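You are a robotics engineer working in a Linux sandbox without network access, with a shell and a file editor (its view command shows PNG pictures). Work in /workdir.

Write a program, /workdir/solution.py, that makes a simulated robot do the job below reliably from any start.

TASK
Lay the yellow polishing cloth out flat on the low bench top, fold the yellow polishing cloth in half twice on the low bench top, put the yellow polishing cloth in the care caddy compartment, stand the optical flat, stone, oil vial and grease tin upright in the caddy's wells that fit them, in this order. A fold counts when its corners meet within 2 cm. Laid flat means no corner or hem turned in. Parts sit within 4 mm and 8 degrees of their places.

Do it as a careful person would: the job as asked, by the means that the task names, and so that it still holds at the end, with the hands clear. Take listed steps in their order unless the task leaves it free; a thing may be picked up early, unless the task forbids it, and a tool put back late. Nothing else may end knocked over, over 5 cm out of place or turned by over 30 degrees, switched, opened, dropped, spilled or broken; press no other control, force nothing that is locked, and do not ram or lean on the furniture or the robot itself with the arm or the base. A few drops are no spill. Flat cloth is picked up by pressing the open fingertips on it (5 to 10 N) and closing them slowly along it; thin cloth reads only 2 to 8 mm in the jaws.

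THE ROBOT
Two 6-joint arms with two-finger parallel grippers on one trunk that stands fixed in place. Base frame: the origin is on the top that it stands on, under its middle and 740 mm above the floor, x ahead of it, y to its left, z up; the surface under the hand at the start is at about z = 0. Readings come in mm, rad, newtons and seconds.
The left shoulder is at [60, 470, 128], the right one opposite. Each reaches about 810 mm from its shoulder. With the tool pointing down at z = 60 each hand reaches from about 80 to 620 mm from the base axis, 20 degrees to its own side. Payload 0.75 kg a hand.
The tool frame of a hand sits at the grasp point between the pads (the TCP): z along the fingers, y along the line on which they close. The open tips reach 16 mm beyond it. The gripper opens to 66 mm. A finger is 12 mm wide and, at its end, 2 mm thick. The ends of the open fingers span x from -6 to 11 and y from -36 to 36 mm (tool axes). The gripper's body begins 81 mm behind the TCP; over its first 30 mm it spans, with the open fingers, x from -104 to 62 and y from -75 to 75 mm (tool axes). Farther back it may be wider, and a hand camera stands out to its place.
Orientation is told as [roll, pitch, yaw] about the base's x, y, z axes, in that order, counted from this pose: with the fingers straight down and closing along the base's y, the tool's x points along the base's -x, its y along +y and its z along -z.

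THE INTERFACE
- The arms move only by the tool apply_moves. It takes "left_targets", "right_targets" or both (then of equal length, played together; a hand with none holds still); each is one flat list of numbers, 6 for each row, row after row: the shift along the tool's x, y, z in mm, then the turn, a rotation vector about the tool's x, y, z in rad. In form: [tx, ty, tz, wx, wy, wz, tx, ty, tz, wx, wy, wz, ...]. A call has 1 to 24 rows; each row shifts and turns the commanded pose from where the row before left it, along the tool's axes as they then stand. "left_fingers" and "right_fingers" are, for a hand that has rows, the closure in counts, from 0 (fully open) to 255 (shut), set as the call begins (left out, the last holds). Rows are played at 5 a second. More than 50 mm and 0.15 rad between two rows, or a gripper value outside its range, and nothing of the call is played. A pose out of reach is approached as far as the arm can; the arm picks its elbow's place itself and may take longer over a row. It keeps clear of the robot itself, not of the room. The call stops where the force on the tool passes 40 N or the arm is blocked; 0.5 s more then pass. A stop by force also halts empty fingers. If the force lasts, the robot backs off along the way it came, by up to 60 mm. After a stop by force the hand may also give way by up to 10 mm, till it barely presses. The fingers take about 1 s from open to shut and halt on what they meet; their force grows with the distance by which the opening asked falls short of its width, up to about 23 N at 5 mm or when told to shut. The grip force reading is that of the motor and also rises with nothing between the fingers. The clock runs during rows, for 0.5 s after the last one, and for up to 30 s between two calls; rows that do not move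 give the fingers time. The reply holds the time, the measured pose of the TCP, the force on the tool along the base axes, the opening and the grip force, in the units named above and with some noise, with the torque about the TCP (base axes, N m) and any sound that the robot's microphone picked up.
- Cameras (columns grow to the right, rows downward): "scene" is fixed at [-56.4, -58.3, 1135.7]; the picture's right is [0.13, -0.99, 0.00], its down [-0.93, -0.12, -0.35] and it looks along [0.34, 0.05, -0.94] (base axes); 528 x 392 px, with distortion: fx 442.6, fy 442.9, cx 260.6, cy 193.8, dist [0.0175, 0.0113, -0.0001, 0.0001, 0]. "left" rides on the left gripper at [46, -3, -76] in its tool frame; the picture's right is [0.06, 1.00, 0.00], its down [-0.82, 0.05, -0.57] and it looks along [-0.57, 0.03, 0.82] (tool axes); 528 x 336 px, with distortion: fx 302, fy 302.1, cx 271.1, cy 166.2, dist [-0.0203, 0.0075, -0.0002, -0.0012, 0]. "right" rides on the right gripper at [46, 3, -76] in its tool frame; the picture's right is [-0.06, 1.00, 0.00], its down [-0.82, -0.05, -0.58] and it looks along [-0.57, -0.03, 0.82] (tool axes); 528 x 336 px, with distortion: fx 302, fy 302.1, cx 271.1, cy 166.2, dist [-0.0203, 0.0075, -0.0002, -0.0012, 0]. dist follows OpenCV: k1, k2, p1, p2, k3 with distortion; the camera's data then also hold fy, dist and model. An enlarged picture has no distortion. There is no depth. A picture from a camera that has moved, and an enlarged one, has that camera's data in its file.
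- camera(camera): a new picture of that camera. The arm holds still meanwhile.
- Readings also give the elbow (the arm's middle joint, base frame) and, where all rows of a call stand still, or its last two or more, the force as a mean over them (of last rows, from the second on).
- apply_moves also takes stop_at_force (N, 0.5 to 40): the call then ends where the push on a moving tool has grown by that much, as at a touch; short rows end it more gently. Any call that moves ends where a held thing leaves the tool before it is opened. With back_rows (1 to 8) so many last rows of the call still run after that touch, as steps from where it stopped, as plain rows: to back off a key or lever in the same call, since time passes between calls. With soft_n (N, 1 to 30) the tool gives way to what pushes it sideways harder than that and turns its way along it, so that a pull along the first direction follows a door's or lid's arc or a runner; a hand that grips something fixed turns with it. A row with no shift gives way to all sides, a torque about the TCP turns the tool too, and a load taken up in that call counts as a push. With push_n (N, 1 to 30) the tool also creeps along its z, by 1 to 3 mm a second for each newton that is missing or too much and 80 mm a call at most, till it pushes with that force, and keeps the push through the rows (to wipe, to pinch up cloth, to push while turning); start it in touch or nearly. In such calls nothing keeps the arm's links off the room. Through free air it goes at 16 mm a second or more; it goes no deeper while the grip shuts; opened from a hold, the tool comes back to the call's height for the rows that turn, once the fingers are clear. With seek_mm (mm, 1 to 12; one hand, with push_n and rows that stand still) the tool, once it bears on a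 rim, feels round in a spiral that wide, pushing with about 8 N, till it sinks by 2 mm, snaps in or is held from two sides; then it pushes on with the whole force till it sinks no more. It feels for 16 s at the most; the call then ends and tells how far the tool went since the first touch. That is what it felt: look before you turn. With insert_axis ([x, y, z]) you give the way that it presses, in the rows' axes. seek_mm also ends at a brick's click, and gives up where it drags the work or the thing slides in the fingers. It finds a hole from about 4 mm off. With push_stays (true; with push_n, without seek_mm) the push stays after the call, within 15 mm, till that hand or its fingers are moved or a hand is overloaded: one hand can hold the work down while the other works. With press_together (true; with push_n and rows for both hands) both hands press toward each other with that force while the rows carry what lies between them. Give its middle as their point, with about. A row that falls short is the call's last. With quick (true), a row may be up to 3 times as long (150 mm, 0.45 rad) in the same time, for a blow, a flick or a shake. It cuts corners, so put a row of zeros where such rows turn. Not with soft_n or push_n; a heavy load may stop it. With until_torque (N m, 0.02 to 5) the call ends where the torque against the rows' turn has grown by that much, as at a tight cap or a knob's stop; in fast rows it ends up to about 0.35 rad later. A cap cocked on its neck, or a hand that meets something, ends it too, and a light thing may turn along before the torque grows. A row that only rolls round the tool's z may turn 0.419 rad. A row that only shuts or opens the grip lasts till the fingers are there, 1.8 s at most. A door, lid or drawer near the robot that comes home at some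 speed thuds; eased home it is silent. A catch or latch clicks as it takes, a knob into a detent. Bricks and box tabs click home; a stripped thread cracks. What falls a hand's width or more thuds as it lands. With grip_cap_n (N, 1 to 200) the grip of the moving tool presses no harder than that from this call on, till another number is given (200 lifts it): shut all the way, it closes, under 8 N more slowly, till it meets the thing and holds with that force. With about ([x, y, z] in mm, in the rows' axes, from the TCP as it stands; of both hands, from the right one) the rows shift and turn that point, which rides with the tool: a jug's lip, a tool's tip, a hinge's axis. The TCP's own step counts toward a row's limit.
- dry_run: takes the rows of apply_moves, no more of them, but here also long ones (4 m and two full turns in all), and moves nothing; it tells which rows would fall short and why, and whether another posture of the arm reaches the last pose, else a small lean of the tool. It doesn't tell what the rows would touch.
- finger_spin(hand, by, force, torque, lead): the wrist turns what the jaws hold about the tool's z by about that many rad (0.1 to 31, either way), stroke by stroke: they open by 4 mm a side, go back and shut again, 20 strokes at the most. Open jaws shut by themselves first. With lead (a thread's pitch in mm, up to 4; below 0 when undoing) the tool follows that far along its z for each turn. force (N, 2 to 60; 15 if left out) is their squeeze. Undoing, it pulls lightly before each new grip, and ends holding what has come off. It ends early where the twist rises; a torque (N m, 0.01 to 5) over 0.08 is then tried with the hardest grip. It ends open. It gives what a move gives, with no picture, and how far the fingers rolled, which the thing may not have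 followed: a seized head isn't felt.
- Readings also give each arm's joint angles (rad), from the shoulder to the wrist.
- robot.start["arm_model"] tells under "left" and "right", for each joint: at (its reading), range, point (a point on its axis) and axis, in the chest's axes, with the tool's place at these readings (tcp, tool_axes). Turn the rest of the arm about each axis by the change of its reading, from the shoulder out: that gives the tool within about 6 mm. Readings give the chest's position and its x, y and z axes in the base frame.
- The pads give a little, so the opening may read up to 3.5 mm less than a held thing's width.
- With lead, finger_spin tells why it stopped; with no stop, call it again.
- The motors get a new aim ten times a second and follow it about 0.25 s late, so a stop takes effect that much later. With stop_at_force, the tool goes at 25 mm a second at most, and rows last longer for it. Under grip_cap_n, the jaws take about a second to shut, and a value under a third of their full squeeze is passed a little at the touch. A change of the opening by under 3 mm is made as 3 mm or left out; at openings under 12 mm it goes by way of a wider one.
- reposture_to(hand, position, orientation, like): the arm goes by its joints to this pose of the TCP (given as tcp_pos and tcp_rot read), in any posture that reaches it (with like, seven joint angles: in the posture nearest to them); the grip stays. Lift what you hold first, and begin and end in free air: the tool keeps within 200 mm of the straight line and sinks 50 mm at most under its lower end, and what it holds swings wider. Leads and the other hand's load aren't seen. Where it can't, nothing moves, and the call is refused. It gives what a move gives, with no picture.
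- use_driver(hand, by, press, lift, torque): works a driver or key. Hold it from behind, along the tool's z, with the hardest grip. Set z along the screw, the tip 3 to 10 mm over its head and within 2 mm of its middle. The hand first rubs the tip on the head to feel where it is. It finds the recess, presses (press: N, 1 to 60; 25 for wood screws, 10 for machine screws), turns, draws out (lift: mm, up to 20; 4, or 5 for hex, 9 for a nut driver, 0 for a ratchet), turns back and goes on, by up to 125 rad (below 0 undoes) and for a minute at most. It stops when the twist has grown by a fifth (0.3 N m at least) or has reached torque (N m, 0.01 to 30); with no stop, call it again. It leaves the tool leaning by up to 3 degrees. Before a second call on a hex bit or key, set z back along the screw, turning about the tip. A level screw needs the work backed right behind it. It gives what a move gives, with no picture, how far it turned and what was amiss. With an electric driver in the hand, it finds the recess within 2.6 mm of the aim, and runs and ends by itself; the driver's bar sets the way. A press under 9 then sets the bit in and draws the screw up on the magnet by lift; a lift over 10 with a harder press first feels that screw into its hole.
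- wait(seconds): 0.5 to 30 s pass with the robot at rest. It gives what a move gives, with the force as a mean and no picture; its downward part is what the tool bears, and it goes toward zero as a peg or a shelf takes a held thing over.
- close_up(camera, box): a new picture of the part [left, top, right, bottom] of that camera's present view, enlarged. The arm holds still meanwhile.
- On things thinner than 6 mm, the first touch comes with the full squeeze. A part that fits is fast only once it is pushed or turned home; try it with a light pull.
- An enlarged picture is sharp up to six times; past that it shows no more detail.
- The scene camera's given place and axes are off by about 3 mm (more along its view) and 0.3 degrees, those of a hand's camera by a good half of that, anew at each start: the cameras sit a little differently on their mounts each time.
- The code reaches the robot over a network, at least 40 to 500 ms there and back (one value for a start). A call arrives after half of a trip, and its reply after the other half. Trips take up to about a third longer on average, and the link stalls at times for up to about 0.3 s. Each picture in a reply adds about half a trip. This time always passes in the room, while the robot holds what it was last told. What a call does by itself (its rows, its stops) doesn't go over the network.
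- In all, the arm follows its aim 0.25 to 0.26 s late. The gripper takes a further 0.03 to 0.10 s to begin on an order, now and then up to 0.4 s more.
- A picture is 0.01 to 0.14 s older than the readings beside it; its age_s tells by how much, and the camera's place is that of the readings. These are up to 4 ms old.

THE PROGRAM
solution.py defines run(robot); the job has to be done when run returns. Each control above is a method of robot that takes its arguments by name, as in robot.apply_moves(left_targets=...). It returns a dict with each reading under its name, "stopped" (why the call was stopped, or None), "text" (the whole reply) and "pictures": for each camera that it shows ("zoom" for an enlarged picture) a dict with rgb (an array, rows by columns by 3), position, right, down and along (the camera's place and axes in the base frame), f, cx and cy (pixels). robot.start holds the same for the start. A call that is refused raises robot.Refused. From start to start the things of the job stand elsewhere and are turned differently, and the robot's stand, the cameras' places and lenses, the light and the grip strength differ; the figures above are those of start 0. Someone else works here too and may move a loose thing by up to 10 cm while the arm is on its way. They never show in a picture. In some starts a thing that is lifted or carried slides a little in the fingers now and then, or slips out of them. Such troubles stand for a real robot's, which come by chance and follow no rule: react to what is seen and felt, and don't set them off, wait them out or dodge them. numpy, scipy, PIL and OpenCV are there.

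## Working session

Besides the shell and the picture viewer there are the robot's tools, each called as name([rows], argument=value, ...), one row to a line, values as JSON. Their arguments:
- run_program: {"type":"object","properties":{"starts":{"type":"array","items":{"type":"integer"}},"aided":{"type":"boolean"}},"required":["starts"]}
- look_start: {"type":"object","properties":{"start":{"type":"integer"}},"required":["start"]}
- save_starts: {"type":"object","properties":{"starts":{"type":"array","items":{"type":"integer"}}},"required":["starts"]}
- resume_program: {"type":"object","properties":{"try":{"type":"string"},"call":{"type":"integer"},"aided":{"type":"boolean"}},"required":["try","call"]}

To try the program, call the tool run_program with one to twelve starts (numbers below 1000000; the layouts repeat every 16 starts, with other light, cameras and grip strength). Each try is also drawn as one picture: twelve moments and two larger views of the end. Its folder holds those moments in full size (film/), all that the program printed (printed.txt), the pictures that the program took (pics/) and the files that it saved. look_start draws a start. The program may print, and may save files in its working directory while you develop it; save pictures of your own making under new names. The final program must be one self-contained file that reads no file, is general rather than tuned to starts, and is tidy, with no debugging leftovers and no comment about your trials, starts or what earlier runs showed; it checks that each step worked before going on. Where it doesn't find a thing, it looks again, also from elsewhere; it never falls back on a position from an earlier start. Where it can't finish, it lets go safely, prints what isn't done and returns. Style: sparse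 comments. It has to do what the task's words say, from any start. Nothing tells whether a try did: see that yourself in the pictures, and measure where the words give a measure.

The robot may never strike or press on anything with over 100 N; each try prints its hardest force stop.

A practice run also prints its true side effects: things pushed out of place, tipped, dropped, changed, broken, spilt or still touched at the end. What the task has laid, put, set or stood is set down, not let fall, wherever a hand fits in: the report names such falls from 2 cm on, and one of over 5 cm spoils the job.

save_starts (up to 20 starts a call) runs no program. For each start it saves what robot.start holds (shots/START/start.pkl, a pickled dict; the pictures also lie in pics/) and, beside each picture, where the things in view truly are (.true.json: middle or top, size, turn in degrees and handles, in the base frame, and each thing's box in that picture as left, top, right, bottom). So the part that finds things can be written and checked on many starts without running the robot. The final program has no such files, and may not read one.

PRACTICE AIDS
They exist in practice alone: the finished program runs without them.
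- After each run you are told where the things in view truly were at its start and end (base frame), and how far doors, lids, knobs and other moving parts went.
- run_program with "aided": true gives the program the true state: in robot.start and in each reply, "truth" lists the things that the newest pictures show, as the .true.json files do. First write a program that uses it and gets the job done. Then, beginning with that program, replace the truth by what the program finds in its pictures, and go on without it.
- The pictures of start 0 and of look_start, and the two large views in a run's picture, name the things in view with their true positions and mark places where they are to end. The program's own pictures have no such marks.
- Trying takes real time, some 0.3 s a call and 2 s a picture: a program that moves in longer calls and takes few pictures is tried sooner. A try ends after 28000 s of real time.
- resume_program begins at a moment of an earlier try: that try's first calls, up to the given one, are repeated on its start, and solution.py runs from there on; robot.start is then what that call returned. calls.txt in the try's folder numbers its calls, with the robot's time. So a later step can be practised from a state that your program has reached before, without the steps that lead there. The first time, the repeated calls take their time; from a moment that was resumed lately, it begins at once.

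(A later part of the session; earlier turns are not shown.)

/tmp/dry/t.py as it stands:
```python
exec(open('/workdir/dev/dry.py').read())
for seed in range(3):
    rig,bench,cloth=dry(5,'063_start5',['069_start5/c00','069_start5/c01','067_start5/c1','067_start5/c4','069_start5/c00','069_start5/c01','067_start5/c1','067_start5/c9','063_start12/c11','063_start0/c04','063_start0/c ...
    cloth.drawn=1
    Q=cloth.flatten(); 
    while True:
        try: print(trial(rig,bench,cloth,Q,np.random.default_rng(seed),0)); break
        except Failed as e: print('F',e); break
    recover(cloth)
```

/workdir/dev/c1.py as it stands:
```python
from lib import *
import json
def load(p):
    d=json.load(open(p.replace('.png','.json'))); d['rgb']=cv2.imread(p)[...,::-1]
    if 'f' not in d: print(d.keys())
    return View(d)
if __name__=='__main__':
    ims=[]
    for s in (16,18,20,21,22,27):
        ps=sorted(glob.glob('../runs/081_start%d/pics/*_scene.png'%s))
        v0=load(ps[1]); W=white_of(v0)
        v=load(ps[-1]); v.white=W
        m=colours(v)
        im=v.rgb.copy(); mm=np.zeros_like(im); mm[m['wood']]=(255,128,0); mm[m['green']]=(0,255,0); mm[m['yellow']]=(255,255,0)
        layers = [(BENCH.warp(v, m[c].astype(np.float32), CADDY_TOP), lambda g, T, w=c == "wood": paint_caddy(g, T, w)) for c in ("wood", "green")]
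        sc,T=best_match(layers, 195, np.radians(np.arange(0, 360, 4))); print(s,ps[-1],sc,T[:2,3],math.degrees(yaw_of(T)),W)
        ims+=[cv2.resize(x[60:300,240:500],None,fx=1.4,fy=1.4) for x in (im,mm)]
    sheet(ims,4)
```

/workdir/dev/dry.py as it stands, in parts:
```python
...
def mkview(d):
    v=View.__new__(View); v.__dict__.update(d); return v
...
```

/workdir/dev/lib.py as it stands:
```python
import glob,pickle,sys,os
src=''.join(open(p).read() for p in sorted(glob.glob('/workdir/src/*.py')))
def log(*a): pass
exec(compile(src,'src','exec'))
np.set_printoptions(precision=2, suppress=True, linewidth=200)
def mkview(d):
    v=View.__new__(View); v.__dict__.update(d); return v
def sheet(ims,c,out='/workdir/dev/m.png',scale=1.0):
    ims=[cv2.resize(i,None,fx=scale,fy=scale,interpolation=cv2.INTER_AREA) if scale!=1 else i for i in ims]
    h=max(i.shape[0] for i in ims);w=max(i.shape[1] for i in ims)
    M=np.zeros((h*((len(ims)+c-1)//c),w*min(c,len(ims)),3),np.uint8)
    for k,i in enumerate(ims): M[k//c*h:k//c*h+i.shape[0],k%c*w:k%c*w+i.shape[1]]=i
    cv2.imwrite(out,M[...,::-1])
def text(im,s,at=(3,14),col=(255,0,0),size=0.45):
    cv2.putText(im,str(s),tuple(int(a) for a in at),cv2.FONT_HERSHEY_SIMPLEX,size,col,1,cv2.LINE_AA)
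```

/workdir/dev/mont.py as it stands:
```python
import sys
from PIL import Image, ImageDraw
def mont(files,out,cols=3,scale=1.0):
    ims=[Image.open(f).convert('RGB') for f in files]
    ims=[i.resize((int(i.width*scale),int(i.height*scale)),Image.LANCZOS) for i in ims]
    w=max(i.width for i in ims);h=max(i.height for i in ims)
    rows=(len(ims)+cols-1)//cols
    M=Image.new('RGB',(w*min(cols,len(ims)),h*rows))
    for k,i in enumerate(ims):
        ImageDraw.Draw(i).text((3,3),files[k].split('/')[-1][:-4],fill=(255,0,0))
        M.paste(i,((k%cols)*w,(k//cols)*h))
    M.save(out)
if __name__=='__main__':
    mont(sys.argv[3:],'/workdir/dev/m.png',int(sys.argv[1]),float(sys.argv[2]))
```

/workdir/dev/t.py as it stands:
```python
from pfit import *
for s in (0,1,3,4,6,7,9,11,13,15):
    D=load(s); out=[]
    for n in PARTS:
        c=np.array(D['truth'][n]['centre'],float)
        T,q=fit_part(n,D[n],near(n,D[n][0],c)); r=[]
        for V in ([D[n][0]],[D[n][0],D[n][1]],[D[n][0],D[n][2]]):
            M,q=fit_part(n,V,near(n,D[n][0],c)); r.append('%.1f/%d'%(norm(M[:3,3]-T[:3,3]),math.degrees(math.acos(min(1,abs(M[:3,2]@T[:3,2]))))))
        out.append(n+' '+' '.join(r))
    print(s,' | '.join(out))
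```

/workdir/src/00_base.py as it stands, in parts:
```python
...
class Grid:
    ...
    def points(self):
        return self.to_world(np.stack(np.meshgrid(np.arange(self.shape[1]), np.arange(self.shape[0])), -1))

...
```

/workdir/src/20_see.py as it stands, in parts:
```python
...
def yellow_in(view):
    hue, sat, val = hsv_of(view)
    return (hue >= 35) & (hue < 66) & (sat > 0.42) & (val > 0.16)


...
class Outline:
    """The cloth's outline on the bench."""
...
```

```bash
cd /workdir/dev; grep -E "quad|^c[0-9]+ \[|tauten|smooth|comb|pair" ../runs/082_start37/log.txt | sed -n '/^c1[1-9]/,$p' | cut -c1-175 | head -70; python3 mont.py 6 0.55 ../runs/082_start37/c1[2-9].png ../runs/082_start37/c2[0-3].png ../runs/082_start41/c0[89].png ../runs/082_start41/c1[0-9].png
```

```text
c11 [[489, 73, 7], [465, -208, 23], [269, -79, 3], [181, 70, 1]] sides [282.5 235.5 173.1 308.1] 0.81 top 27.0
   quad [265.9 308.3 319.5 278.3] [64.6 11.8  6.2  7.1] [36.6 22.3]
 pair 7.4 [182.1  68.1] [487.5  72. ] 313 True
c12 [[173, 102, 3], [469, 88, 23], [426, -198, 1], [169, -197, 2]] sides [297. 290. 257. 299.] 0.88 top 29.0
   quad [270.2 305.  286.4 315.4] [ 6.1  5.4 23.6  2.1] [ 8.3 45.4]
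 pair 6.5 [174.2 100.2] [ 169.8 -196. ] 313 True
c13 [[186, 115, 4], [477, 82, 23], [425, -203, 1], [170, -196, 1]] sides [293.5 290.5 255.1 311.4] 0.92 top 25.0
   quad [270.7 304.9 319.9 314. ] [ 3.4  3.8 30.8  2.1] [ 5.  27.1]
 pair 7.5 [186.8 112.4] [ 171.4 -194.9] 313 True
c14 [[175, 113, 4], [474, 80, 23], [429, -203, 1], [172, -203, 2]] sides [301.4 287.4 257.  316. ] 0.94 top 24.0
   quad [292.7 296.2 314.8 322. ] [ 4.2 12.3 19.9  4.2] [13.9  5.4]
 smooth
c15 [[138, 115, 3], [437, 84, 23], [393, -199, 1], [136, -202, 2]] sides [301.3 287.2 257.  317. ] 0.95 top 24.0
   quad [292.6 296.9 315.4 322.2] [ 3.7 11.7 20.1  4.1] [12.7  5.6]
 comb 2
c16 [[138, 115, 3], [444, 93, 19], [393, -199, 1], [136, -202, 2]] sides [307.2 297.  257.  317. ] 0.95 top 24.0
   quad [291.7 298.2 314.6 321.5] [ 3.7 10.9 10.8  3.4] [12.3  6.7]
 comb 1
c17 [[139, 114, 3], [446, 87, 19], [388, -203, 2], [136, -201, 2]] sides [308.6 296.2 252.  315. ] 0.94 top 22.0
   quad [289.5 299.1 314.7 320.5] [ 2.4 11.3 10.1  4.4] [17.1  3.4]
 pair 7.3 [139.2 112.4] [ 137.5 -200.7] 313 True
c18 [[174, 106, 2], [482, 98, 19], [492, -205, 1], [182, -199, 2]] sides [308.6 303.7 310.1 305.1] 0.97 top 19.0
   quad [297.4 308.9 314.5 316.1] [5.7 1.4 7.8 4.2] [ 21.6 -10.6]
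 smooth
c19 [[137, 107, 2], [445, 103, 19], [459, -200, 1], [146, -202, 5]] sides [308.5 303.9 313.  309.1] 0.97 top 19.0
   quad [301.2 308.9 313.9 316.2] [3.8 1.7 7.9 3.5] [ 18.5 -10. ]
  tauten 20.8 20.3
c20 [[138, 94, 2], [446, 105, 16], [453, -202, 1], [142, -213, 5]] sides [308.5 307.4 311.2 307. ] 0.97 top 16.0
   quad [300.  310.  309.2 308.4] [0.4 0.4 5.1 1. ] [10.9  6.5]
 pair 7.3 [ 142.8 -213. ] [139.   91.9] 313 True
c21 [[181, 116, 1], [490, 102, 18], [482, -204, 1], [172, -195, 5]] sides [309.8 306.6 310.2 311.2] 0.98 top 18.0
   quad [306.2 308.  311.3 315.1] [1.2 1.1 6.6 2.3] [ 9.5 -1.5]
  tauten 12.0 12.2
c22 [[179, 108, 1], [489, 104, 16], [482, -204, 1], [173, -202, 4]] sides [310.4 308.4 309.  310.1] 0.97 top 16.0
   quad [301.7 310.1 311.3 311. ] [0.4 0.7 4.8 1.5] [10.2  2.5]
 pair 7.2 [ 174.  -201.8] [180.2 106.3] 313 True
c23 [[180, 111, 3], [489, 103, 18], [484, -203, 1], [174, -198, 4]] sides [309.5 306.5 310.1 309.1] 0.99 top 18.0
   quad [309.  309.8 308.8 312.2] [0.8 0.9 6.9 3.3] [7.8 0.9]
  tauten 9.9 10.0
c24 [[180, 106, 3], [489, 105, 16], [484, -204, 1], [174, -204, 4]] sides [309.3 309.4 310.  310.1] 0.98 top 16.0
   quad [305.7 311.6 309.5 311.1] [0.5 1.4 4.7 2.3] [7.3 2.7]
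c25 [[361, 126, 1], [364, 133, 7], [365, 135, 11], [374, 114, 12]] sides [ 9.7  4.6 22.9 20.8] 0.27 top 20.0
   quad [157.4 164.3 159.8 158.7] [3.2 6.9 4.  2.5] [223.7 208.9]
c26 [[195, -260, 21], [335, -40, 1], [223, 170, 15], [304, 24, 6]] sides [261.5 238.4 167.2 304.6] 0.41 top 37.0
   quad [161.7 575.3 267.9 351.4] [  7.4 134.6 176.9   5.8] [-140.7   43.6]
```

View /workdir/dev/m.png

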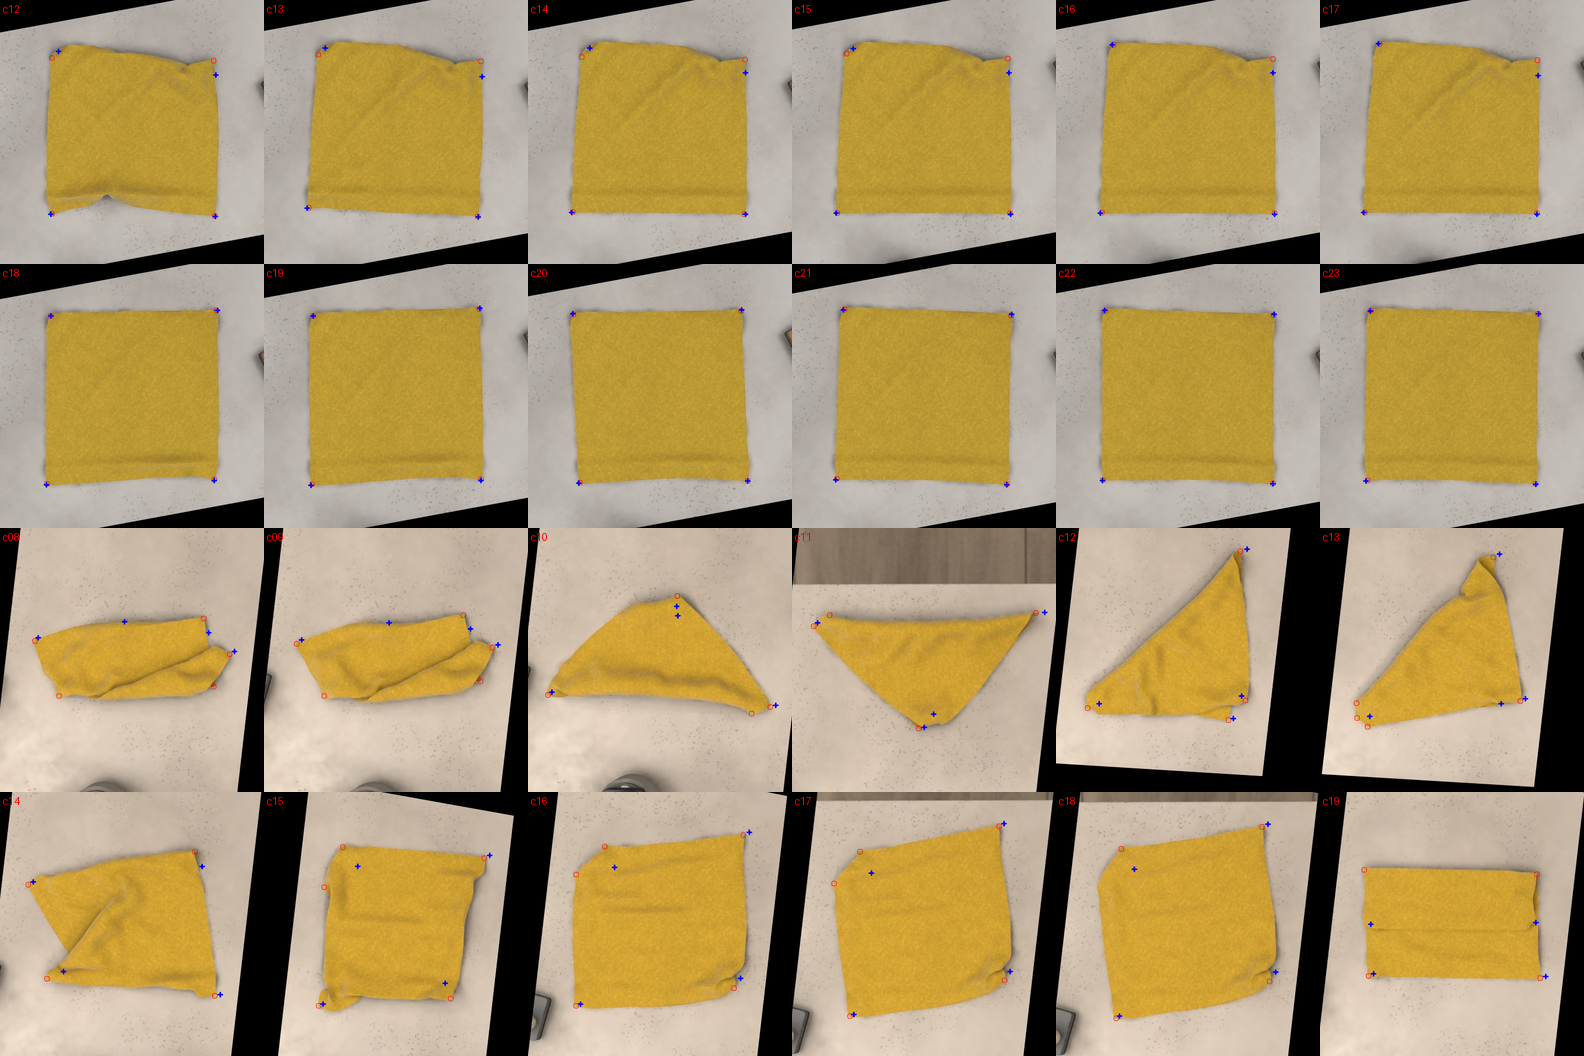

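```bash
cd /workdir; cat src/30_job.py; cat dev/tmp/t.py; cat dev/sub.py
```

```text
# ---------------------------------------------------------------- the bench and the caddy

MAP = Grid((-80, -800), (720, 640), 2.0)
BODY = np.array([[x, y, z] for x in np.linspace(-104, 62, 7) for y in np.linspace(-75, 75, 7) for z in (-81, -111)])

SURVEY = {"left": [(400, 170, -0.2, (0, 0)), (260, 60, -1.6, (0.1, -0.3)), (200, 120, -0.4, (-0.2, 0.1)),
                   (420, 150, -2.2, (0, 0)), (330, 230, -1.0, (0, 0)), (300, 40, 0.5, (0, -0.2))],
          "right": [(190, -110, 1.6, (0, 0)), (270, 50, 0.3, (0.1, 0.4)), (290, -30, 2.2, (0.3, 0.1)),
                    (400, -90, 1.2, (0, 0)), (300, -380, -0.4, (0, 0)), (330, 0, 1.0, (0.2, 0.3))]}


def hand_points(T, opening):
    """Points on the fingers and the gripper's body."""
    depth = np.array([0, 8, 16, 28, 45, 70.0])
    fingers = [[x + 0.12 * d * np.sign(x), s * (opening / 2 + t * (2 + 0.42 * d)), FINGER_END[2] - d]
               for d in depth for x in (-6, 11) for s in (-1, 1) for t in (0, 1)]
    return apply(T, fingers), apply(T, BODY)


def gap_over(heights, P, most=21.0):
    """About how far these points stay from the things on a height map."""
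    for gap in np.arange(0.0, most, 3.0):
        cells = MAP.to_cell(P[:, None, :2] + circle((0, 0), gap, 8)).round().astype(int)
        tops = heights[cells[..., 1].clip(0, MAP.shape[0] - 1), cells[..., 0].clip(0, MAP.shape[1] - 1)]
        if ((tops > 0) & (tops + gap > P[:, 2:])).any():
            return gap - 1.5
    return most


def clearance(heights, T, opening):
    fingers, body = hand_points(T, opening)
    return min(gap_over(heights, np.vstack([fingers, body])), body[:, 2].min())


def hands_apart(A, B):
    """The gap between the bodies of two grippers."""
    gaps = []
    for D in (inv(A) @ B, inv(B) @ A):
        P = apply(D, BODY)
        gaps.append(np.linalg.norm(P - np.clip(P, (-104, -75, -200), (62, 75, -81)), axis=1).min())
    return min(gaps)


def ease(arm, poses):
    """How comfortably the arm takes all these poses; below 0 it may not."""
    margin = min(arm.margin(T) for T in poses)
    return min(margin, 0.05 + 0.2 * margin, 0.11)


class Bench:
    def __init__(self, rig):
        self.rig = rig
        self.caddy, self.home, self.board, self.parts, self.filled = None, None, None, {}, []

    def well(self, name, yaw=0.0):
        return self.caddy @ flat_pose(*WELLS[name][0], yaw, CADDY_FLOOR + HALF[name][2])

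    def tray(self):
        return apply(self.caddy, level(rectangle(TRAY_MID, TRAY_HALF)))

    def overview(self):
        self.rig.park()
        self.rig.scene = self.rig.picture("scene")
        return self.rig.scene

    def calibrate(self):
        """Scales the scene camera by the caddy, maps the bench's grain, and learns from it how each arm's readings err."""
        rig = self.rig
        rig.white = self.overview().white
        rig.scene_scale *= self.see_caddy()[1] + 0.001
        self.overview()
        rig.speckles = Speckles(rig.tiles((60, -470), (620, 540)), Grid((0, -560), (680, 600)))
        for hand in HANDS:
            sighted, fixes = False, 0
            for x, y, yaw, lean in SURVEY[hand]:
                rig.travel({hand: pose(vec(x, y, 130), pointing_down(yaw, lean))}, fingers={hand: FULL_OPEN})
                sighted = sighted or rig.sight_fingers(hand)
                fixes += rig.look(hand).fixed
                log(hand, sighted, fixes, rig.mount_error[hand])
                if fixes >= 3 and sighted:
                    break
            if not fixes:
                raise Failed("the %s hand's camera finds no bearings on the bench" % hand)
            rig.park(hand)

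    def see_caddy(self):
        """The caddy's pose, and how large it seems."""
        for _ in range(2):
            guess = guess_caddy(self.overview())
            if guess is not None:
                view = self.rig.zoom(apply(guess, level(rectangle((0, 0), CADDY_HALF + 15), CADDY_TOP)))
                T, share, scale = fit_caddy([view], guess, self.filled, stretch=0.01)
                log("caddy", T[:2, 3], round(math.degrees(yaw_of(T)), 1), round(share, 2), round(scale, 4))
                if share > 0.3:
                    return T, scale
        raise Failed("the caddy is not to be seen")

    def find_caddy(self, touched=False):
        """Finds the caddy. If someone else has moved it, the place where it belongs moves with it."""
        T = self.see_caddy()[0]
        if self.home is None:
            self.home = T
        elif not touched and norm((T - self.caddy)[:3, 3]) > 25:
            self.home = flat_pose(*(self.home + T - self.caddy)[:2, 3], yaw_of(self.home) + yaw_of(T) - yaw_of(self.caddy))
            log("  home moved", self.home[:2, 3])
        self.caddy = T
        self.parts.update({name: self.well(name) for name in self.filled})
        return T

    def heights(self, *without):
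        """A map of how high things stand on the bench."""
        things = [(circle((0, 0), 55), 900.0)]
        for arm in self.rig.arm.values():
            things += [(circle(arm.shoulder[:2], 122), 20.0), (circle(arm.shoulder[:2], 80), 190.0)]
        for T, half, top in ((self.board, BOARD_HALF[:2], 2 * BOARD_HALF[2]), (self.caddy, CADDY_HALF, CADDY_TOP)):
            if T is not None and not (T is self.caddy and "caddy" in without):
                things.append((apply(T, level(rectangle((0, 0), half))), top))
        for name, T in self.parts.items():
            if name not in without:
                P = apply(T, hull_of(name))
                things.append((cv2.convexHull(P[:, :2].astype(np.float32))[:, 0], P[:, 2].max()))
        heights = np.max([MAP.fill(polygon) * np.float32(top) for polygon, top in things], axis=0)
        return heights * (1 - MAP.fill(self.tray())) if "tray" in without else heights

    def room(self, *without):
        """A map of how far each place is from things, and from the end of the work area."""
        P = MAP.points()
        free = (self.heights(*without) == 0) & (P[..., 0] < 590) & (P[..., 1] < 530)
        return cv2.distanceTransform(free.astype(np.uint8), cv2.DIST_L2, 5) * MAP.cell

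    def floors(self, P):
        """The heights at which a part near this place may rest."""
        near = lambda T, half: T is not None and (abs(apply(inv(T), P)[:2]) < half + 25).all()
        if near(self.caddy, CADDY_HALF):
            return CADDY_FLOOR, CADDY_TOP, 0.0
        return (0.0, 2 * BOARD_HALF[2]) if self.board is None or near(self.board, BOARD_HALF[:2]) else (0.0,)

    def sill(self, P):
        """The height below which a part at this place is hidden in a well."""
        return CADDY_TOP + 2 if any(norm((self.well(name)[:3, 3] - P)[:2]) < 20 for name in WELLS) else -np.inf

    def spots(self, name, views):
        """Places where the pictures seem to show a part, each with the picture that shows it best."""
        P = BENCH.points()
        allowed = (P[..., 0] < 680) & (P[..., 1] < 600) & (np.linalg.norm(P, axis=2) > 70)
        for arm in self.rig.arm.values():
            allowed &= np.linalg.norm(P - arm.shoulder[:2], axis=2) > 120
        for spot, view in spots_of(name, views, allowed):
            view = copy.copy(view)
            view.floor = self.sill(spot)
            T, quality = fit_part(name, [view], spot, self.floors(spot))
            log("  spot", name, T[:3, 3], round(quality, 2))
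            if quality > 0.45:
                yield spot, view, T, quality

    def survey(self):
        """Finds the caddy, the board and the parts about it."""
        self.find_caddy()
        guess = guess_board(self.rig.scene)
        mid = vec(260, 340) if guess is None else guess[:2, 3]
        views = self.rig.tiles(mid - (160, 220), mid + (160, 200))
        self.board = None if guess is None else fit_board(views, guess)[0]
        for name in PARTS:
            for _, _, T, quality in self.spots(name, views):
                if quality > 0.55:
                    self.parts[name] = T
                    break

    def hitches(self):
        """Stretches of wall that the fingers can grip, as (middle, outward bearing, thickness) in the caddy's frame."""
        wall = CADDY_HALF[0] - TRAY_HALF
        for s in np.arange(-84.0, 85.0, 12.0):
            yield vec(s, wall / 2 - CADDY_HALF[1]), -math.pi / 2, wall
            for side in (-1, 1):
                yield vec(side * (CADDY_HALF[0] - wall / 2), TRAY_MID[1] + s), math.pi / 2 * (1 - side), wall
        for mid, size in WELLS.values():
            rim = mid[1] + np.max(size)
            yield vec(mid[0], (rim + CADDY_HALF[1]) / 2), math.pi / 2, CADDY_HALF[1] - rim

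    def plan_tow(self, start, goal):
        way, heights, best = unit(goal[:2, 3] - start[:2, 3]), self.heights("caddy"), (-np.inf,)
        for mid, outward, wall in self.hitches():
            pull = unit(start[:2, :2] @ mid) @ way
            if abs(pull) < 0.9:
                continue
            for hand, side, lean in ((h, s, k) for h in HANDS for s in (-1, 1) for k in np.arange(-0.6, 0.61, 0.15)):
                grip = tip_pose(at(mid, CADDY_TOP - 10), leaning(outward + side * math.pi / 2, lean))
                poses = [start @ grip, shifted(start @ grip, 50 * UP), goal @ grip, shifted(goal @ grip, 50 * UP)]
                comfort = ease(self.rig.arm[hand], poses)
                score = 5 * comfort - math.acos(abs(pull)) + 0.3 * (pull > 0) - 0.2 * abs(lean)
                if comfort > 0 and score > best[0] and clearance(heights, start @ grip, wall + 16) > 4:
                    best = (score, hand, grip, wall)
        return best[1:]

    def slide_caddy(self, place, within=12.0):
        """Tows the caddy by its wall to the pose that place() gives."""
        rig = self.rig
        self.find_caddy()
        for _ in range(6):
            start, goal = self.caddy, place()
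            if norm(goal[:2, 3] - start[:2, 3]) < within:
                return
            for share in (1.0, 0.75, 0.5, 0.25):
                end = between(start, goal, share)
                plan = self.plan_tow(start, end)
                if plan:
                    break
            else:
                break
            hand, grip, wall = plan
            opening = wall + 16
            rig.travel({hand: shifted(start @ grip, 55 * UP)}, fingers={hand: FULL_OPEN})
            view = rig.look(hand)
            seen, share, _ = fit_caddy([view], start, self.filled, (5, 3, 2))
            log("tow", hand, grip[:3, 3], seen[:2, 3] - start[:2, 3], share)
            touched = share > 0.3 and norm(seen[:2, 3] - start[:2, 3]) < 8
            if touched:
                T = start @ grip
                rig.lower({hand: T}, (30, 17, 0), fingers={hand: opening})
                rig.grip({hand: 0}, 3)
                log("  grip", rig.width(hand), wall, rig.where(hand)[:3, 3] - T[:3, 3])
                if abs(rig.width(hand) - wall) < 5:
                    stop = rig.follow({hand: [end @ grip]}, 16)
                    log("  towed", stop, rig.where(hand)[:3, 3] - (end @ grip)[:3, 3], rig.force(hand), rig.width(hand))
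                    rig.follow({hand: [end @ grip]}, 16)
                rig.grip({hand: opening}, 3)
                rig.follow({hand: [shifted(rig.where(hand), 50 * UP)]}, 20)
            self.find_caddy(touched)
        if norm(place()[:2, 3] - self.caddy[:2, 3]) > 3 * within:
            raise Failed("the caddy could not be slid")
exec(open('/workdir/dev/dry.py').read())
rig,bench,cloth=dry(0,'070_start0',['080_start0/c00','080_start0/c01','080_start0/f0','080_start0/f0','070_start0/g0'])
d=pickle.load(open('/workdir/runs/080_start0/s0.pkl','rb'))[0]; rig.zoom=lambda P: mkview(d)
dump_cal=lambda rig: None
cloth.mm=cloth.mismatch
cloth.mismatch=lambda *a: cloth.mm(*a)-8
print(cloth.put_away()); print(cloth.still_stowed())
def sub(p, pairs):
    p='/workdir/'+p; s=open(p).read()
    for a,b in pairs:
        assert s.count(a)==1, (p, s.count(a), a)
        s=s.replace(a,b)
    open(p,'w').write(s)
def between(p, a, b, new):
    p='/workdir/'+p; s=open(p).read()
    i=s.index(a); j=s.index(b,i) if b else len(s)
    open(p,'w').write(s[:i]+new+s[j:])
```

```bash
cd /workdir; cat src/25_parts.py; grep -n -A12 "STOWED" runs/082_start41/log.txt | cut -c1-200 | head -30; grep -n -B3 -A25 "seated flat" runs/082_start36/log.txt | cut -c1-160 | head -60; grep -h "seated" runs/08[12]_start*/log.txt runs/065*/log.txt | awk '{print $2,$NF}' | sort | awk '{a[$1]=a[$1]" "$2} END{for(k in a) print k,a[k]}'
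```

```text
# ---------------------------------------------------------------- finding the parts

PARTS = ("flat", "stone", "vial", "tin")
HALF = {"flat": vec(22, 22, 16), "stone": vec(9, 25, 17), "vial": vec(14, 14, 36), "tin": vec(18, 18, 18)}
BOARD_HALF = vec(130, 40, 9)
# Coloured bands: colour, radius, lower and upper end, and whether each end's face shows that colour.
BANDS = {"flat": [("dark", 21.4, -15.4, 15.4, True, True)], "stone": [("red", None, -17.0, 17.0, True, True)],
         "vial": [("blue", 13.8, -14.5, 9.8, False, False), ("yellow", 8.5, 20.8, 35.3, False, True)],
         "tin": [("green", 18.0, -2.0, 17.0, False, True)]}
SLIDE, SLIDE_AND_TILT = np.eye(6)[[0, 1, 5]], np.eye(6)


def tint(view, colour):
    """How much (0 to 1) each pixel has of this colour."""
    r, g, b = cv2.split(cv2.GaussianBlur((view.rgb / view.white).astype(np.float32), (0, 0), 0.6))
    value, lo, hi = {"red": (np.minimum(r - g, r - 2 * g + b) / (r + 0.05), 0.1, 0.36),
                     "green": ((g - np.maximum(r, b)) / (g + 0.05), 0.06, 0.33),
                     "blue": ((b - np.maximum(r, g)) / (b + 0.05), 0.12, 0.42),
                     "yellow": ((np.minimum(r, g) - b) / (r + 0.05), 0.18, 0.52),
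                     "dark": (-np.log((r + g + b) / 3 + 0.02), 0.25, 2.0)}[colour]
    return np.clip((value - lo) / (hi - lo), 0, 1)


def layers_of(name, views):
    """One picture for each view and band, bright where the band's colour is."""
    layers = []
    for view in views:
        for band in BANDS[name]:
            layer = copy.copy(view)
            layer.band, layer.tint, layer.rgb_seen = band, tint(view, band[0]), view.rgb
            layer.rgb = np.dstack([255 * layer.tint ** 2] * 3)
            layers.append(layer)
    return layers


def rim_of(name, band, eye):
    """Points, tangents and outward directions of a band's outline as seen from eye, in the part's frame."""
    _, radius, low, high, *faces = band
    pieces, marks = [], np.linspace(0.1, 0.9, 7)[:, None]
    if radius is None:
        half = HALF[name] - 0.4
        for k, (s, t) in ((k, st) for k in range(3) for st in ((1, 1), (1, -1), (-1, 1), (-1, -1))):
            run, a, b = np.roll(np.eye(3), -k, 0) * [[1], [s], [t]]
            if (eye @ a > half @ abs(a)) != (eye @ b > half @ abs(b)):
                pieces.append(((a + b + run * (2 * marks - 1)) * half, run, a + b))
    else:
        toward, spread = bearing(eye), math.acos(min(1.0, radius / max(norm(eye[:2]), 1e-6)))
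        for s in (-1, 1) if spread > 0.3 else ():
            out = heading(toward + s * spread)
            pieces.append((radius * out + UP * (low + (high - low) * marks), UP, out))
        for z, sign, coloured in zip((low, high), (-1, 1), faces):
            behind = coloured and sign * (eye[2] - z) > 0
            a = np.linspace(-0.93, 0.93, 14) * (math.pi - spread if behind else spread) + toward + math.pi * behind
            out = np.c_[np.cos(a), np.sin(a), 0 * a]
            pieces.append((radius * out + z * UP, np.cross(UP, out), out if behind else sign * UP))
    P, D, out = (np.vstack([np.broadcast_to(piece[k], piece[0].shape) for piece in pieces]) for k in range(3))
    return P, D * np.where((np.cross(D, out) * (eye - P)).sum(1) > 0, 1, -1)[:, None]


def contrasts(name, layers, T, shifts, reach):
    """How well (0 to 1) the part's outline follows its colour's edges, at this pose moved by each shift."""
    total, count = 0.0, 0
    for layer in layers:
        P, D = rim_of(name, layer.band, apply(inv(T), layer.eye))
        P, D = apply(T, P), D @ T[:3, :3].T
        uv = layer.project(P)
        keep = layer.shows(uv) & (P[:, 2] > layer.floor)
        if keep.any():
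            n = (layer.project(P + D) - uv)[keep, ::-1] * [1, -1]
            n *= max(1.5, reach * layer.scale(T[:3, 3])) / np.linalg.norm(n, axis=1, keepdims=True).clip(1e-6)
            moves = layer.project(T[:3, 3] + shifts) - layer.project(T[:3, 3])
            inner, outer = (cv2.remap(layer.tint, (uv[keep] + s * n + moves[:, None]).astype(np.float32), None,
                                      cv2.INTER_LINEAR, borderMode=cv2.BORDER_REPLICATE) for s in (-1, 1))
            total = total + np.clip((inner - outer) / (0.17 if name == "flat" else 0.6), -0.5, 1).sum(1)
            count += keep.sum()
    return np.zeros(len(shifts)) + total / max(count, 30 if layers[0].floor < 0 else 14)


def contrast(name, layers, T):
    return contrasts(name, layers, T, np.zeros((1, 3)), 1.2)[0]


def refine(name, layers, T, reaches, free):
    """Fits the part's pose; the rows of free are the shifts and turns that it may make."""
    def moved(x):
        x = x @ free
        return pose(T[:3, 3] + x[:3], turn(x[3:]) @ T[:3, :3])

    def edges(x, layer):
        M = moved(x)
        P, D = rim_of(name, layer.band, apply(inv(M), layer.eye))
        keep = apply(M, P)[:, 2] > layer.floor
        P = P[keep] @ M[:3, :3].T
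        return P + M[:3, 3], D[keep] @ M[:3, :3].T, free[:, :3] + np.cross(free[:, 3:], P[:, None])

    return moved(fit_edges(layers, edges, np.zeros(len(free)), abs(free) @ [15, 15, 15, 0.5, 0.5, 0.5], reaches, darker=True)[0])


def blob_score(name, layers, P):
    """How much the pictures show a patch of the part's colour and size, clear of its surround, at these points."""
    total, seen = 0.0, 0.0
    for layer in layers:
        size = {"dark": 20.0, "red": 19.0, "green": 16.0, "blue": 14.0, "yellow": 9.0}[layer.band[0]] * layer.scale(P.mean(0))
        image = layer.tint
        if name == "flat":
            glare = (layer.rgb_seen > np.minimum(1.1 * layer.white, 235)).all(2).astype(np.uint8)
            image = np.maximum(np.clip(1.75 * image - 0.2, 0, 1), cv2.dilate(cv2.morphologyEx(glare, cv2.MORPH_OPEN, disc(size / 5)), disc(size / 6)))
        image = cv2.GaussianBlur(image, (0, 0), 0.4 * size)
        uv = layer.project(P)
        samples = [ndimage.map_coordinates(image, (uv + d).T[::-1], order=1, mode="nearest")
                   for d in np.vstack([(0, 0), circle((0, 0), 2.1 * size, 10)])]
        ring = np.sort(samples[1:], axis=0)
        weight = layer.shows(uv) * (0.4 if layer.band[0] == "yellow" else 1.0)
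        total, seen = total + weight * (samples[0] - (ring[-3] + ring.mean(0)) / 2), seen + weight
    return total / np.maximum(seen, 0.75 * np.max(seen) + 1e-6)


def hull_of(name):
    half = HALF[name]
    rim = rectangle((0, 0), half[:2]) if name == "stone" else circle((0, 0), half[0], 16)
    return np.vstack([level(rim, -half[2]), level(rim, half[2])])


def height_of(name, R):
    """How far the part reaches below its middle when turned so."""
    if name == "stone":
        return abs(R[2]) @ HALF[name]
    return HALF[name][0] * norm(R[2, :2]) + HALF[name][2] * abs(R[2, 2])


def postures(name):
    """Ways in which the part may rest squarely, and ways in which it may lean."""
    def spun(tilts, count, full=math.pi):
        return [turn([0, 0, full * k / count]) @ turn(np.radians([*t, 0])) for t in tilts for k in range(count)]

    if name == "stone":
        return spun([(0, 0), (0, 90), (90, 0)], 18), spun([(0, 45), (0, -45), (40, 0), (-40, 0)], 6)
    if name == "flat":
        return spun([(0, 0)], 1) + spun([(0, 90)], 18), spun([(0, 30), (0, 60)], 10, 2 * math.pi)
    return (spun([(0, 0), (0, 180)], 1) + spun([(0, 90)], 36, 2 * math.pi),
            spun([(0, 35), (0, 65), (0, 120)], 10, 2 * math.pi))


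def fit_part(name, views, near, floors=(0.0, 2 * BOARD_HALF[2])):
    """The pose of the part that the first view shows about at near, and how well it fits all the views."""
    layers, ray = layers_of(name, views), near - views[0].eye
    band = UP * sum(BANDS[name][0][2:4]) / 2
    shifts = level(Grid((-18, -18), (19, 19), 1.5).points().reshape(-1, 2))
    resting, leaning_ways = postures(name)
    kinds = [([(R, floor + height_of(name, R)) for R in resting for floor in floors], SLIDE, 0.1)]
    if len(views) > 1:
        kinds.append(([(R, z) for R in leaning_ways for z in (22.0, 28.0, 34.0)], SLIDE_AND_TILT, 0.0))
    fits = []
    for ways, free, bonus in kinds:
        trials = []
        for R, z in ways:
            T = pose(near - R @ band + (z + (R @ band)[2] - near[2]) * ray / ray[2], R)
            scores = contrasts(name, layers, T, shifts, 2.0)
            trials.append((scores.max(), shifted(T, shifts[scores.argmax()])))
        for _, T in sorted(trials, key=lambda trial: -trial[0])[:5]:
            T = refine(name, layers, T, (2.5, 2, 1.5) if free is SLIDE else (5, 4, 3, 2, 1.5), free)
            fits.append((contrast(name, layers, T), bonus, T))
    quality, _, T = max(fits, key=lambda fit: fit[0] + fit[1])
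    return T, quality


def glass_up(views, T):
    """Above 0 if the flat's glass is at its upper end, below 0 if at the other, 0 if no picture tells."""
    votes = 0.0
    for view, end in ((v, e) for v in views for e in (1, -1)):
        facing = unit(view.eye - apply(T, 15.5 * end * UP)) @ T[:3, 2] * end
        rings = [view.project(apply(T, level(circle((0, 0), r, 24), 15.5 * end))) for r in (13.0, 19.6)]
        shown = view.shows(rings[0]) & view.shows(rings[1])
        if facing > 0.25 and shown.sum() >= 12:
            inner, rim = (ndimage.map_coordinates(view.rgb[..., 1] + 8.0, uv[shown].T[::-1], order=1) for uv in rings)
            votes += end * facing * np.clip(np.median(np.log(inner / rim)) - 0.055, -0.05, 0.1)
    return votes


def spots_of(name, views, allowed, count=4):
    """The likeliest places of the part among the allowed cells of the bench, each with the view that shows it best."""
    P = level(BENCH.points()[allowed], 25.0)
    score, best = np.zeros(BENCH.shape), np.zeros((len(views), len(P)))
    for k, view in enumerate(views):
        shown = ((P - view.eye) @ view.T[:3, 2] > 60) & view.shows(view.project(P))
        if shown.any():
            best[k, shown] = blob_score(name, layers_of(name, [view]), P[shown])
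    score[allowed] = best.max(0)
    peaks = np.flatnonzero(((score == ndimage.maximum_filter(score, 11)) & (score > 0.03))[allowed])
    return [(P[i], views[best[:, i].argmax()]) for i in peaks[np.argsort(-score[allowed][peaks])][:count]]


def paint_board(grid, T):
    inner, outer = (grid.fill(apply(T, level(rectangle((0, 0), BOARD_HALF[:2] + d)))) for d in (0, 24))
    return 2.0 * inner - outer


def guess_board(view):
    r, g, b = cv2.split(cv2.blur((view.rgb / view.white).astype(np.float32), (3, 3)))
    slate = ((b - r) / (g + 0.05) > 0.05) & (g > 0.42) & (g < 0.82)
    top = BENCH.warp(view, slate.astype(np.float32) - 0.3 * (g > 0.82), 2 * BOARD_HALF[2]).astype(np.float32)
    top *= BENCH.points()[..., 0] > 40
    score, T = best_match([(top, paint_board)], 165, np.radians(np.arange(0, 180, 4)))
    return T if score > 8000 else None


def fit_board(views, T, reaches=(10, 6, 3, 2)):
    P, N = along_outline(rectangle((0, 0), BOARD_HALF[:2]), 4.0, 10.0)

    def edges(x, view):
        M = flat_pose(*x)
        out = level(N) @ M[:3, :3].T
        Q = apply(M, level(P))
        Q[:, 2] = 2 * BOARD_HALF[2] * (((view.eye - Q) * out).sum(1) < 0)
        return Q, np.cross(UP, out), np.stack([Q * 0 + (1, 0, 0), Q * 0 + (0, 1, 0), np.cross(UP, Q - M[:3, 3])], 1)

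    x, share = fit_edges(views, edges, [*T[:2, 3], yaw_of(T)], (10, 10, 0.1), reaches, darker=True)
    return flat_pose(*x), share
226: STOWED 2 est 13.7 true 15.0 rel L4: (-4,-1,-8) (-3,-1,-6) (-1,14,-6) [103. 169.] call 783 t 1487.2
227-caddy [ 408.8 -469.4] -7.7 0.75 0.9984
228-c25 [[330, -439, 8], [345, -438, 8], [345, -439, 6], [343, -435, 14]] sides [15.   2.2  9.2 14.9] 0.25 top 33.0
229-c25 area 16282 t 1487.2 call 787
230-   quad [163.3 103.6 169.3  95.1] [1.2 2.5 3.9 5.8] [262.2 236.1]
231- lift right [ 463.7 -464.8    0. ]
232-  pinch [('right', array([0.4, 2.2, 7.5]), 4.0)]
233-  catch [(array([343. ,   5.5, 410.7]), 0.6727116599490566)]
234-  caught 2.2 [ -4.  -21.6  18.2]
235-  hand over
236-  catch [(array([345.8, -52.3, 445. ]), 0.6150205040599964), (array([324.8, -16.8, 459.5]), 8.908961218413081)]
237-  caught 2.9 [-6.3 21.2 16.6]
238-  hand over
94-  pushed [1.7 1.2 6. ]
95-  pushed [1.3 0.9 0.2]
96-caddy [ 378.7 -525. ] -13.2 0.73 1.0004
97: seated flat [ 0.9 -1.7  0. ] 0.15
98-  spot flat [ 322.2 -401.5   22. ] 0.39
99-  spot flat [ 372.4 -414.1   22. ] 0.75
100-  spot flat [ 276.2 -512.8   27. ] 0.57
101-  spot flat [ 395.7 -474.1   27. ] 0.23
102- found flat [ 372.2 -409.5   22. ] [0.22, 0.97, 0.0] 0.6 [False, False]
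103-    truth [323.0, -396.0, 21.0] 141.0 0 p07
104-  top 0.003 -0.17
105- move flat right False [ 372.2 -409.5   25. ] [-0.0, -0.0, -1.0] [274.   0.  22.] t 719.3
106-  hover [0.9 2.1 0. ] 0 0.46 False
107-    truth [323.0, -396.0, 21.0] 141.0 0 p08
108-  grip 0.0 44.0 [-0.5 -0.3 -1.5]
109-  spot flat [ 311.4 -403.5   22. ] 0.4
110-  spot flat [ 418.2 -409.7   22. ] 0.59
111-  spot flat [ 362.3 -411.2   22. ] 0.76
112-  spot flat [ 476.3 -420.4   38. ] 0.58
113- found flat [ 413.1 -411.2   22. ] [0.02, 1.0, 0.0] 0.39 [False, False]
114-    truth [311.0, -396.0, 21.0] 141.0 0 p09
115- found flat [ 359.8 -410.9   22. ] [0.21, 0.98, 0.0] 0.47 [False, False]
116-    truth [311.0, -396.0, 21.0] 141.0 0 p10
117- found flat [ 482.3 -424.3   27. ] [-0.98, 0.19, 0.0] 0.52 [True, False]
118-    truth [311.0, -396.0, 21.0] 141.0 0 p11
119-  top -0.001 -0.99
120- move flat right False [ 484.  -424.6   29.5] [-0.55, 0.11, -0.83] [258. -14.  16.] t 798.9
121-  hover [ 8.4 -4.5  0. ] 1 0.42 False
122-    truth [311.0, -396.0, 21.0] 141.0 0 p12
tin  0.09 0.61 0.71 0.72 0.73 0.82 0.83 0.85 0.89 0.9 0.9 0.93 0.93 0.93 0.94 0.95 0.96 0.96 0.98 1.0
flat  0.15 0.15 0.2 0.23 0.28 0.28 0.3 0.3 0.32 0.33 0.35 0.36 0.38 0.39 0.4 0.41 0.43 0.44 0.46 0.46 0.49
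stone  0.02 0.59 0.6 0.6 0.63 0.68 0.7 0.72 0.72 0.75 0.93 0.94 0.94 0.95 0.96 0.98 1.0 1.0 1.0
vial  0.28 0.5 0.53 0.6 0.6 0.65 0.65 0.68 0.7 0.71 0.74 0.76 0.78 0.78 0.79 0.79 0.8 0.81 0.82 0.83
```

```bash
cd /workdir/dev; ls ../runs/082_start41/pics | awk -F_ '$1>=778 && $1<=788' | grep png; ls ../runs/082_start36/pics | grep png | sed -n '50,70p' | tr '\n' ' '; grep -n "close_up" ../runs/082_start41/calls.txt | sed -n '/78[0-9]/p' | head; sed -n '778,784p' ../runs/082_start41/calls.txt | cut -c1-200; grep -B4 -A6 -E "seated (tin .* 0.09|stone .* 0.02|vial .* 0.28|flat .* 0.15)" ../runs/08[12]_start*/log.txt ../runs/065*/log.txt | cut -c9-150 | head -50
```

```text
779_scene.png
781_scene.png
783_scene.png
788_scene.png
128_right.png 133_right.png 141_right.png 144_right.png 150_right.png 160_left.png 164_left.png 169_left.png 181_scene.png 182_zoom.png 200_scene.png 212_scene.png 213_zoom.png 229_scene.png 230_zoom.png 247_scene.png 248_zoom.png 249_scene.png 260_scene.png 262_scene.png 264_scene.png 783:783 1487.5 s close_up
785:785 1488.5 s close_up
787:787 1488.8 s close_up
778 1478.1 s camera
779 1483.6 s apply_moves
780 1486.2 s apply_moves
781 1487.2 s apply_moves
782 1487.3 s camera
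783 1487.5 s close_up
784 1487.7 s camera
082_start36/log.txt-  above [ 0.2  0.8 20.6]
082_start36/log.txt-  pushed [1.7 1.2 6. ]
082_start36/log.txt-  pushed [1.3 0.9 0.2]
082_start36/log.txt-caddy [ 378.7 -525. ] -13.2 0.73 1.0004
082_start36/log.txt: seated flat [ 0.9 -1.7  0. ] 0.15
082_start36/log.txt-  spot flat [ 322.2 -401.5   22. ] 0.39
082_start36/log.txt-  spot flat [ 372.4 -414.1   22. ] 0.75
082_start36/log.txt-  spot flat [ 276.2 -512.8   27. ] 0.57
082_start36/log.txt-  spot flat [ 395.7 -474.1   27. ] 0.23
082_start36/log.txt- found flat [ 372.2 -409.5   22. ] [0.22, 0.97, 0.0] 0.6 [False, False]
082_start36/log.txt-    truth [323.0, -396.0, 21.0] 141.0 0 p07

065_start11/log.txt-left_wrist_force: [-0.4, 0.7, 0.7]
065_start11/log.txt-left_mean force: [0.55, 0.85, -0.08]
065_start11/log.txt-left_torque: [-0.11, 0.06, -0.03]
065_start11/log.txt-left_gr
065_start11/log.txt: seated flat [ 2.8 -0.3  0. ] 0.15
065_start11/log.txt-  spot flat [ 506.5 -418.9   22. ] 0.38
065_start11/log.txt-  spot flat [ 509.9 -365.3   27. ] 0.35
065_start11/log.txt-  spot flat [ 466.4 -293.8   44. ] 0.44
065_start11/log.txt-  spot flat [ 406.8 -314.4   22. ] 0.47
065_start11/log.txt- found flat [ 407.1 -315.3   22. ] [-0.28, 0.96, 0.0] 0.36 [False, False]
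065_start11/log.txt-    truth [471.0, -311.0, 21.0] -128.0 0 p09

065_start13/log.txt-left_wrist_force: [-0.8, -0.3, -0.5]
065_start13/log.txt-left_mean force: [-0.01, 0.0, 0.02]
065_start13/log.txt-left_torque: [0.01, 0.05, -0.01]
065_start13/log.txt-left_grip
065_start13/log.txt: seated stone [0. 0. 0.] 0.02
065_start13/log.txt-FAILED stone Traceback (most recent call last):
065_start13/log.txt-  File "solution.py", line 2113, in main
065_start13/log.txt-    parts.seat(name)
065_start13/log.txt-    ~~~~~~~~~~^^^^^^
065_start13/log.txt-  File "solution.py", line 1975, in seat
065_start13/log.txt-    raise Failed("the %s is not in its well" % name)

065_start13/log.txt-left_wrist_force: [0.0, 0.4, 1.4]
065_start13/log.txt-left_mean force: [0.47, 0.9, 0.07]
065_start13/log.txt-left_torque: [-0.15, 0.05, -0.02]
065_start13/log.txt-left_grip
065_start13/log.txt: seated vial [ 4.8 -0.9  0. ] 0.28
065_start13/log.txt-  spot vial [ 483.8 -685.6   41. ] 0.82
065_start13/log.txt-  spot vial [ 507.2 -612.    58. ] 0.05
065_start13/log.txt-  spot vial [ 488.3 -636.    19. ] 0.05
065_start13/log.txt-  spot vial [ 420.9 -676.7   14. ] 0.07
065_start13/log.txt- found vial [ 484.  -686.4   41. ] [0.0, 0.0, 1.0] 0.65 [False, False]
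065_start13/log.txt-    truth [489.0, -686.0, 41.0] 43.0 0 p43

065_start7/log.txt-left_wrist_force: [0.4, 0.6, 0.8]
065_start7/log.txt-left_mean force: [0.44, 0.83, 0.07]
```

```bash
cd /workdir/dev; ls ../runs/082_start41/pics | grep -E "^78[0-9]"; P=../runs/082_start41/pics; Z=$(grep -l . ../runs/082_start36/pics/*_zoom.png | wc -l); grep -n "DONE cloth" ../runs/082_start36/log.txt; python3 mont.py 3 1 $P/781_scene.png $P/782_zoom.png $P/783_scene.png $P/784_zoom.png $P/786_zoom.png $P/780_right.png 2>&1 | tail -1; ls ../runs/082_start36/pics | grep png | awk -F_ '$1>330 && $1<420' | tr '\n' ' '
```

```text
781_scene.json
781_scene.png
783_scene.json
783_scene.png
788_scene.json
788_scene.png
789_zoom.json
789_zoom.png
67:DONE cloth 274 575.6
FileNotFoundError: [Errno 2] No such file or directory: '../runs/082_start41/pics/782_zoom.png'
335_left.png 346_scene.png 347_zoom.png 351_right.png 357_right.png 361_right.png 372_scene.png 373_zoom.png 374_zoom.png 375_scene.png 376_zoom.png 379_right.png 382_right.png 385_right.png 397_scene.png 398_zoom.png 402_right.png 405_right.png 408_right.png 411_right.png 415_right.png 418_right.png 
```

```bash
cd /workdir/dev; cat > k2.py <<'E'
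from c1 import *
ims=[]
d=pickle.load(open('../runs/082_start41/g2.pkl','rb')); v=mkview(d[0]); ims.append(v.rgb); W=v.white
s=load('../runs/082_start41/pics/781_scene.png'); s.white=W
m=yellow_in(s); im=s.rgb.copy(); im[m]=(255,0,255); ims+= [cv2.resize(s.rgb[60:256,264:528],None,fx=2,fy=2),cv2.resize(im[60:256,264:528],None,fx=2,fy=2)]
o=Outline(s); print(o.area,o.points.min(0),o.points.max(0))
for n in ('373_zoom','374_zoom'): ims.append(cv2.imread('../runs/082_start36/pics/%s.png'%n)[...,::-1])
ims.append(cv2.imread('../runs/082_start36/pics/361_right.png')[...,::-1])
sheet(ims,3)
E
python3 k2.py
```

```text
802.0 [473.16  31.43] [491.98 117.8 ]
```

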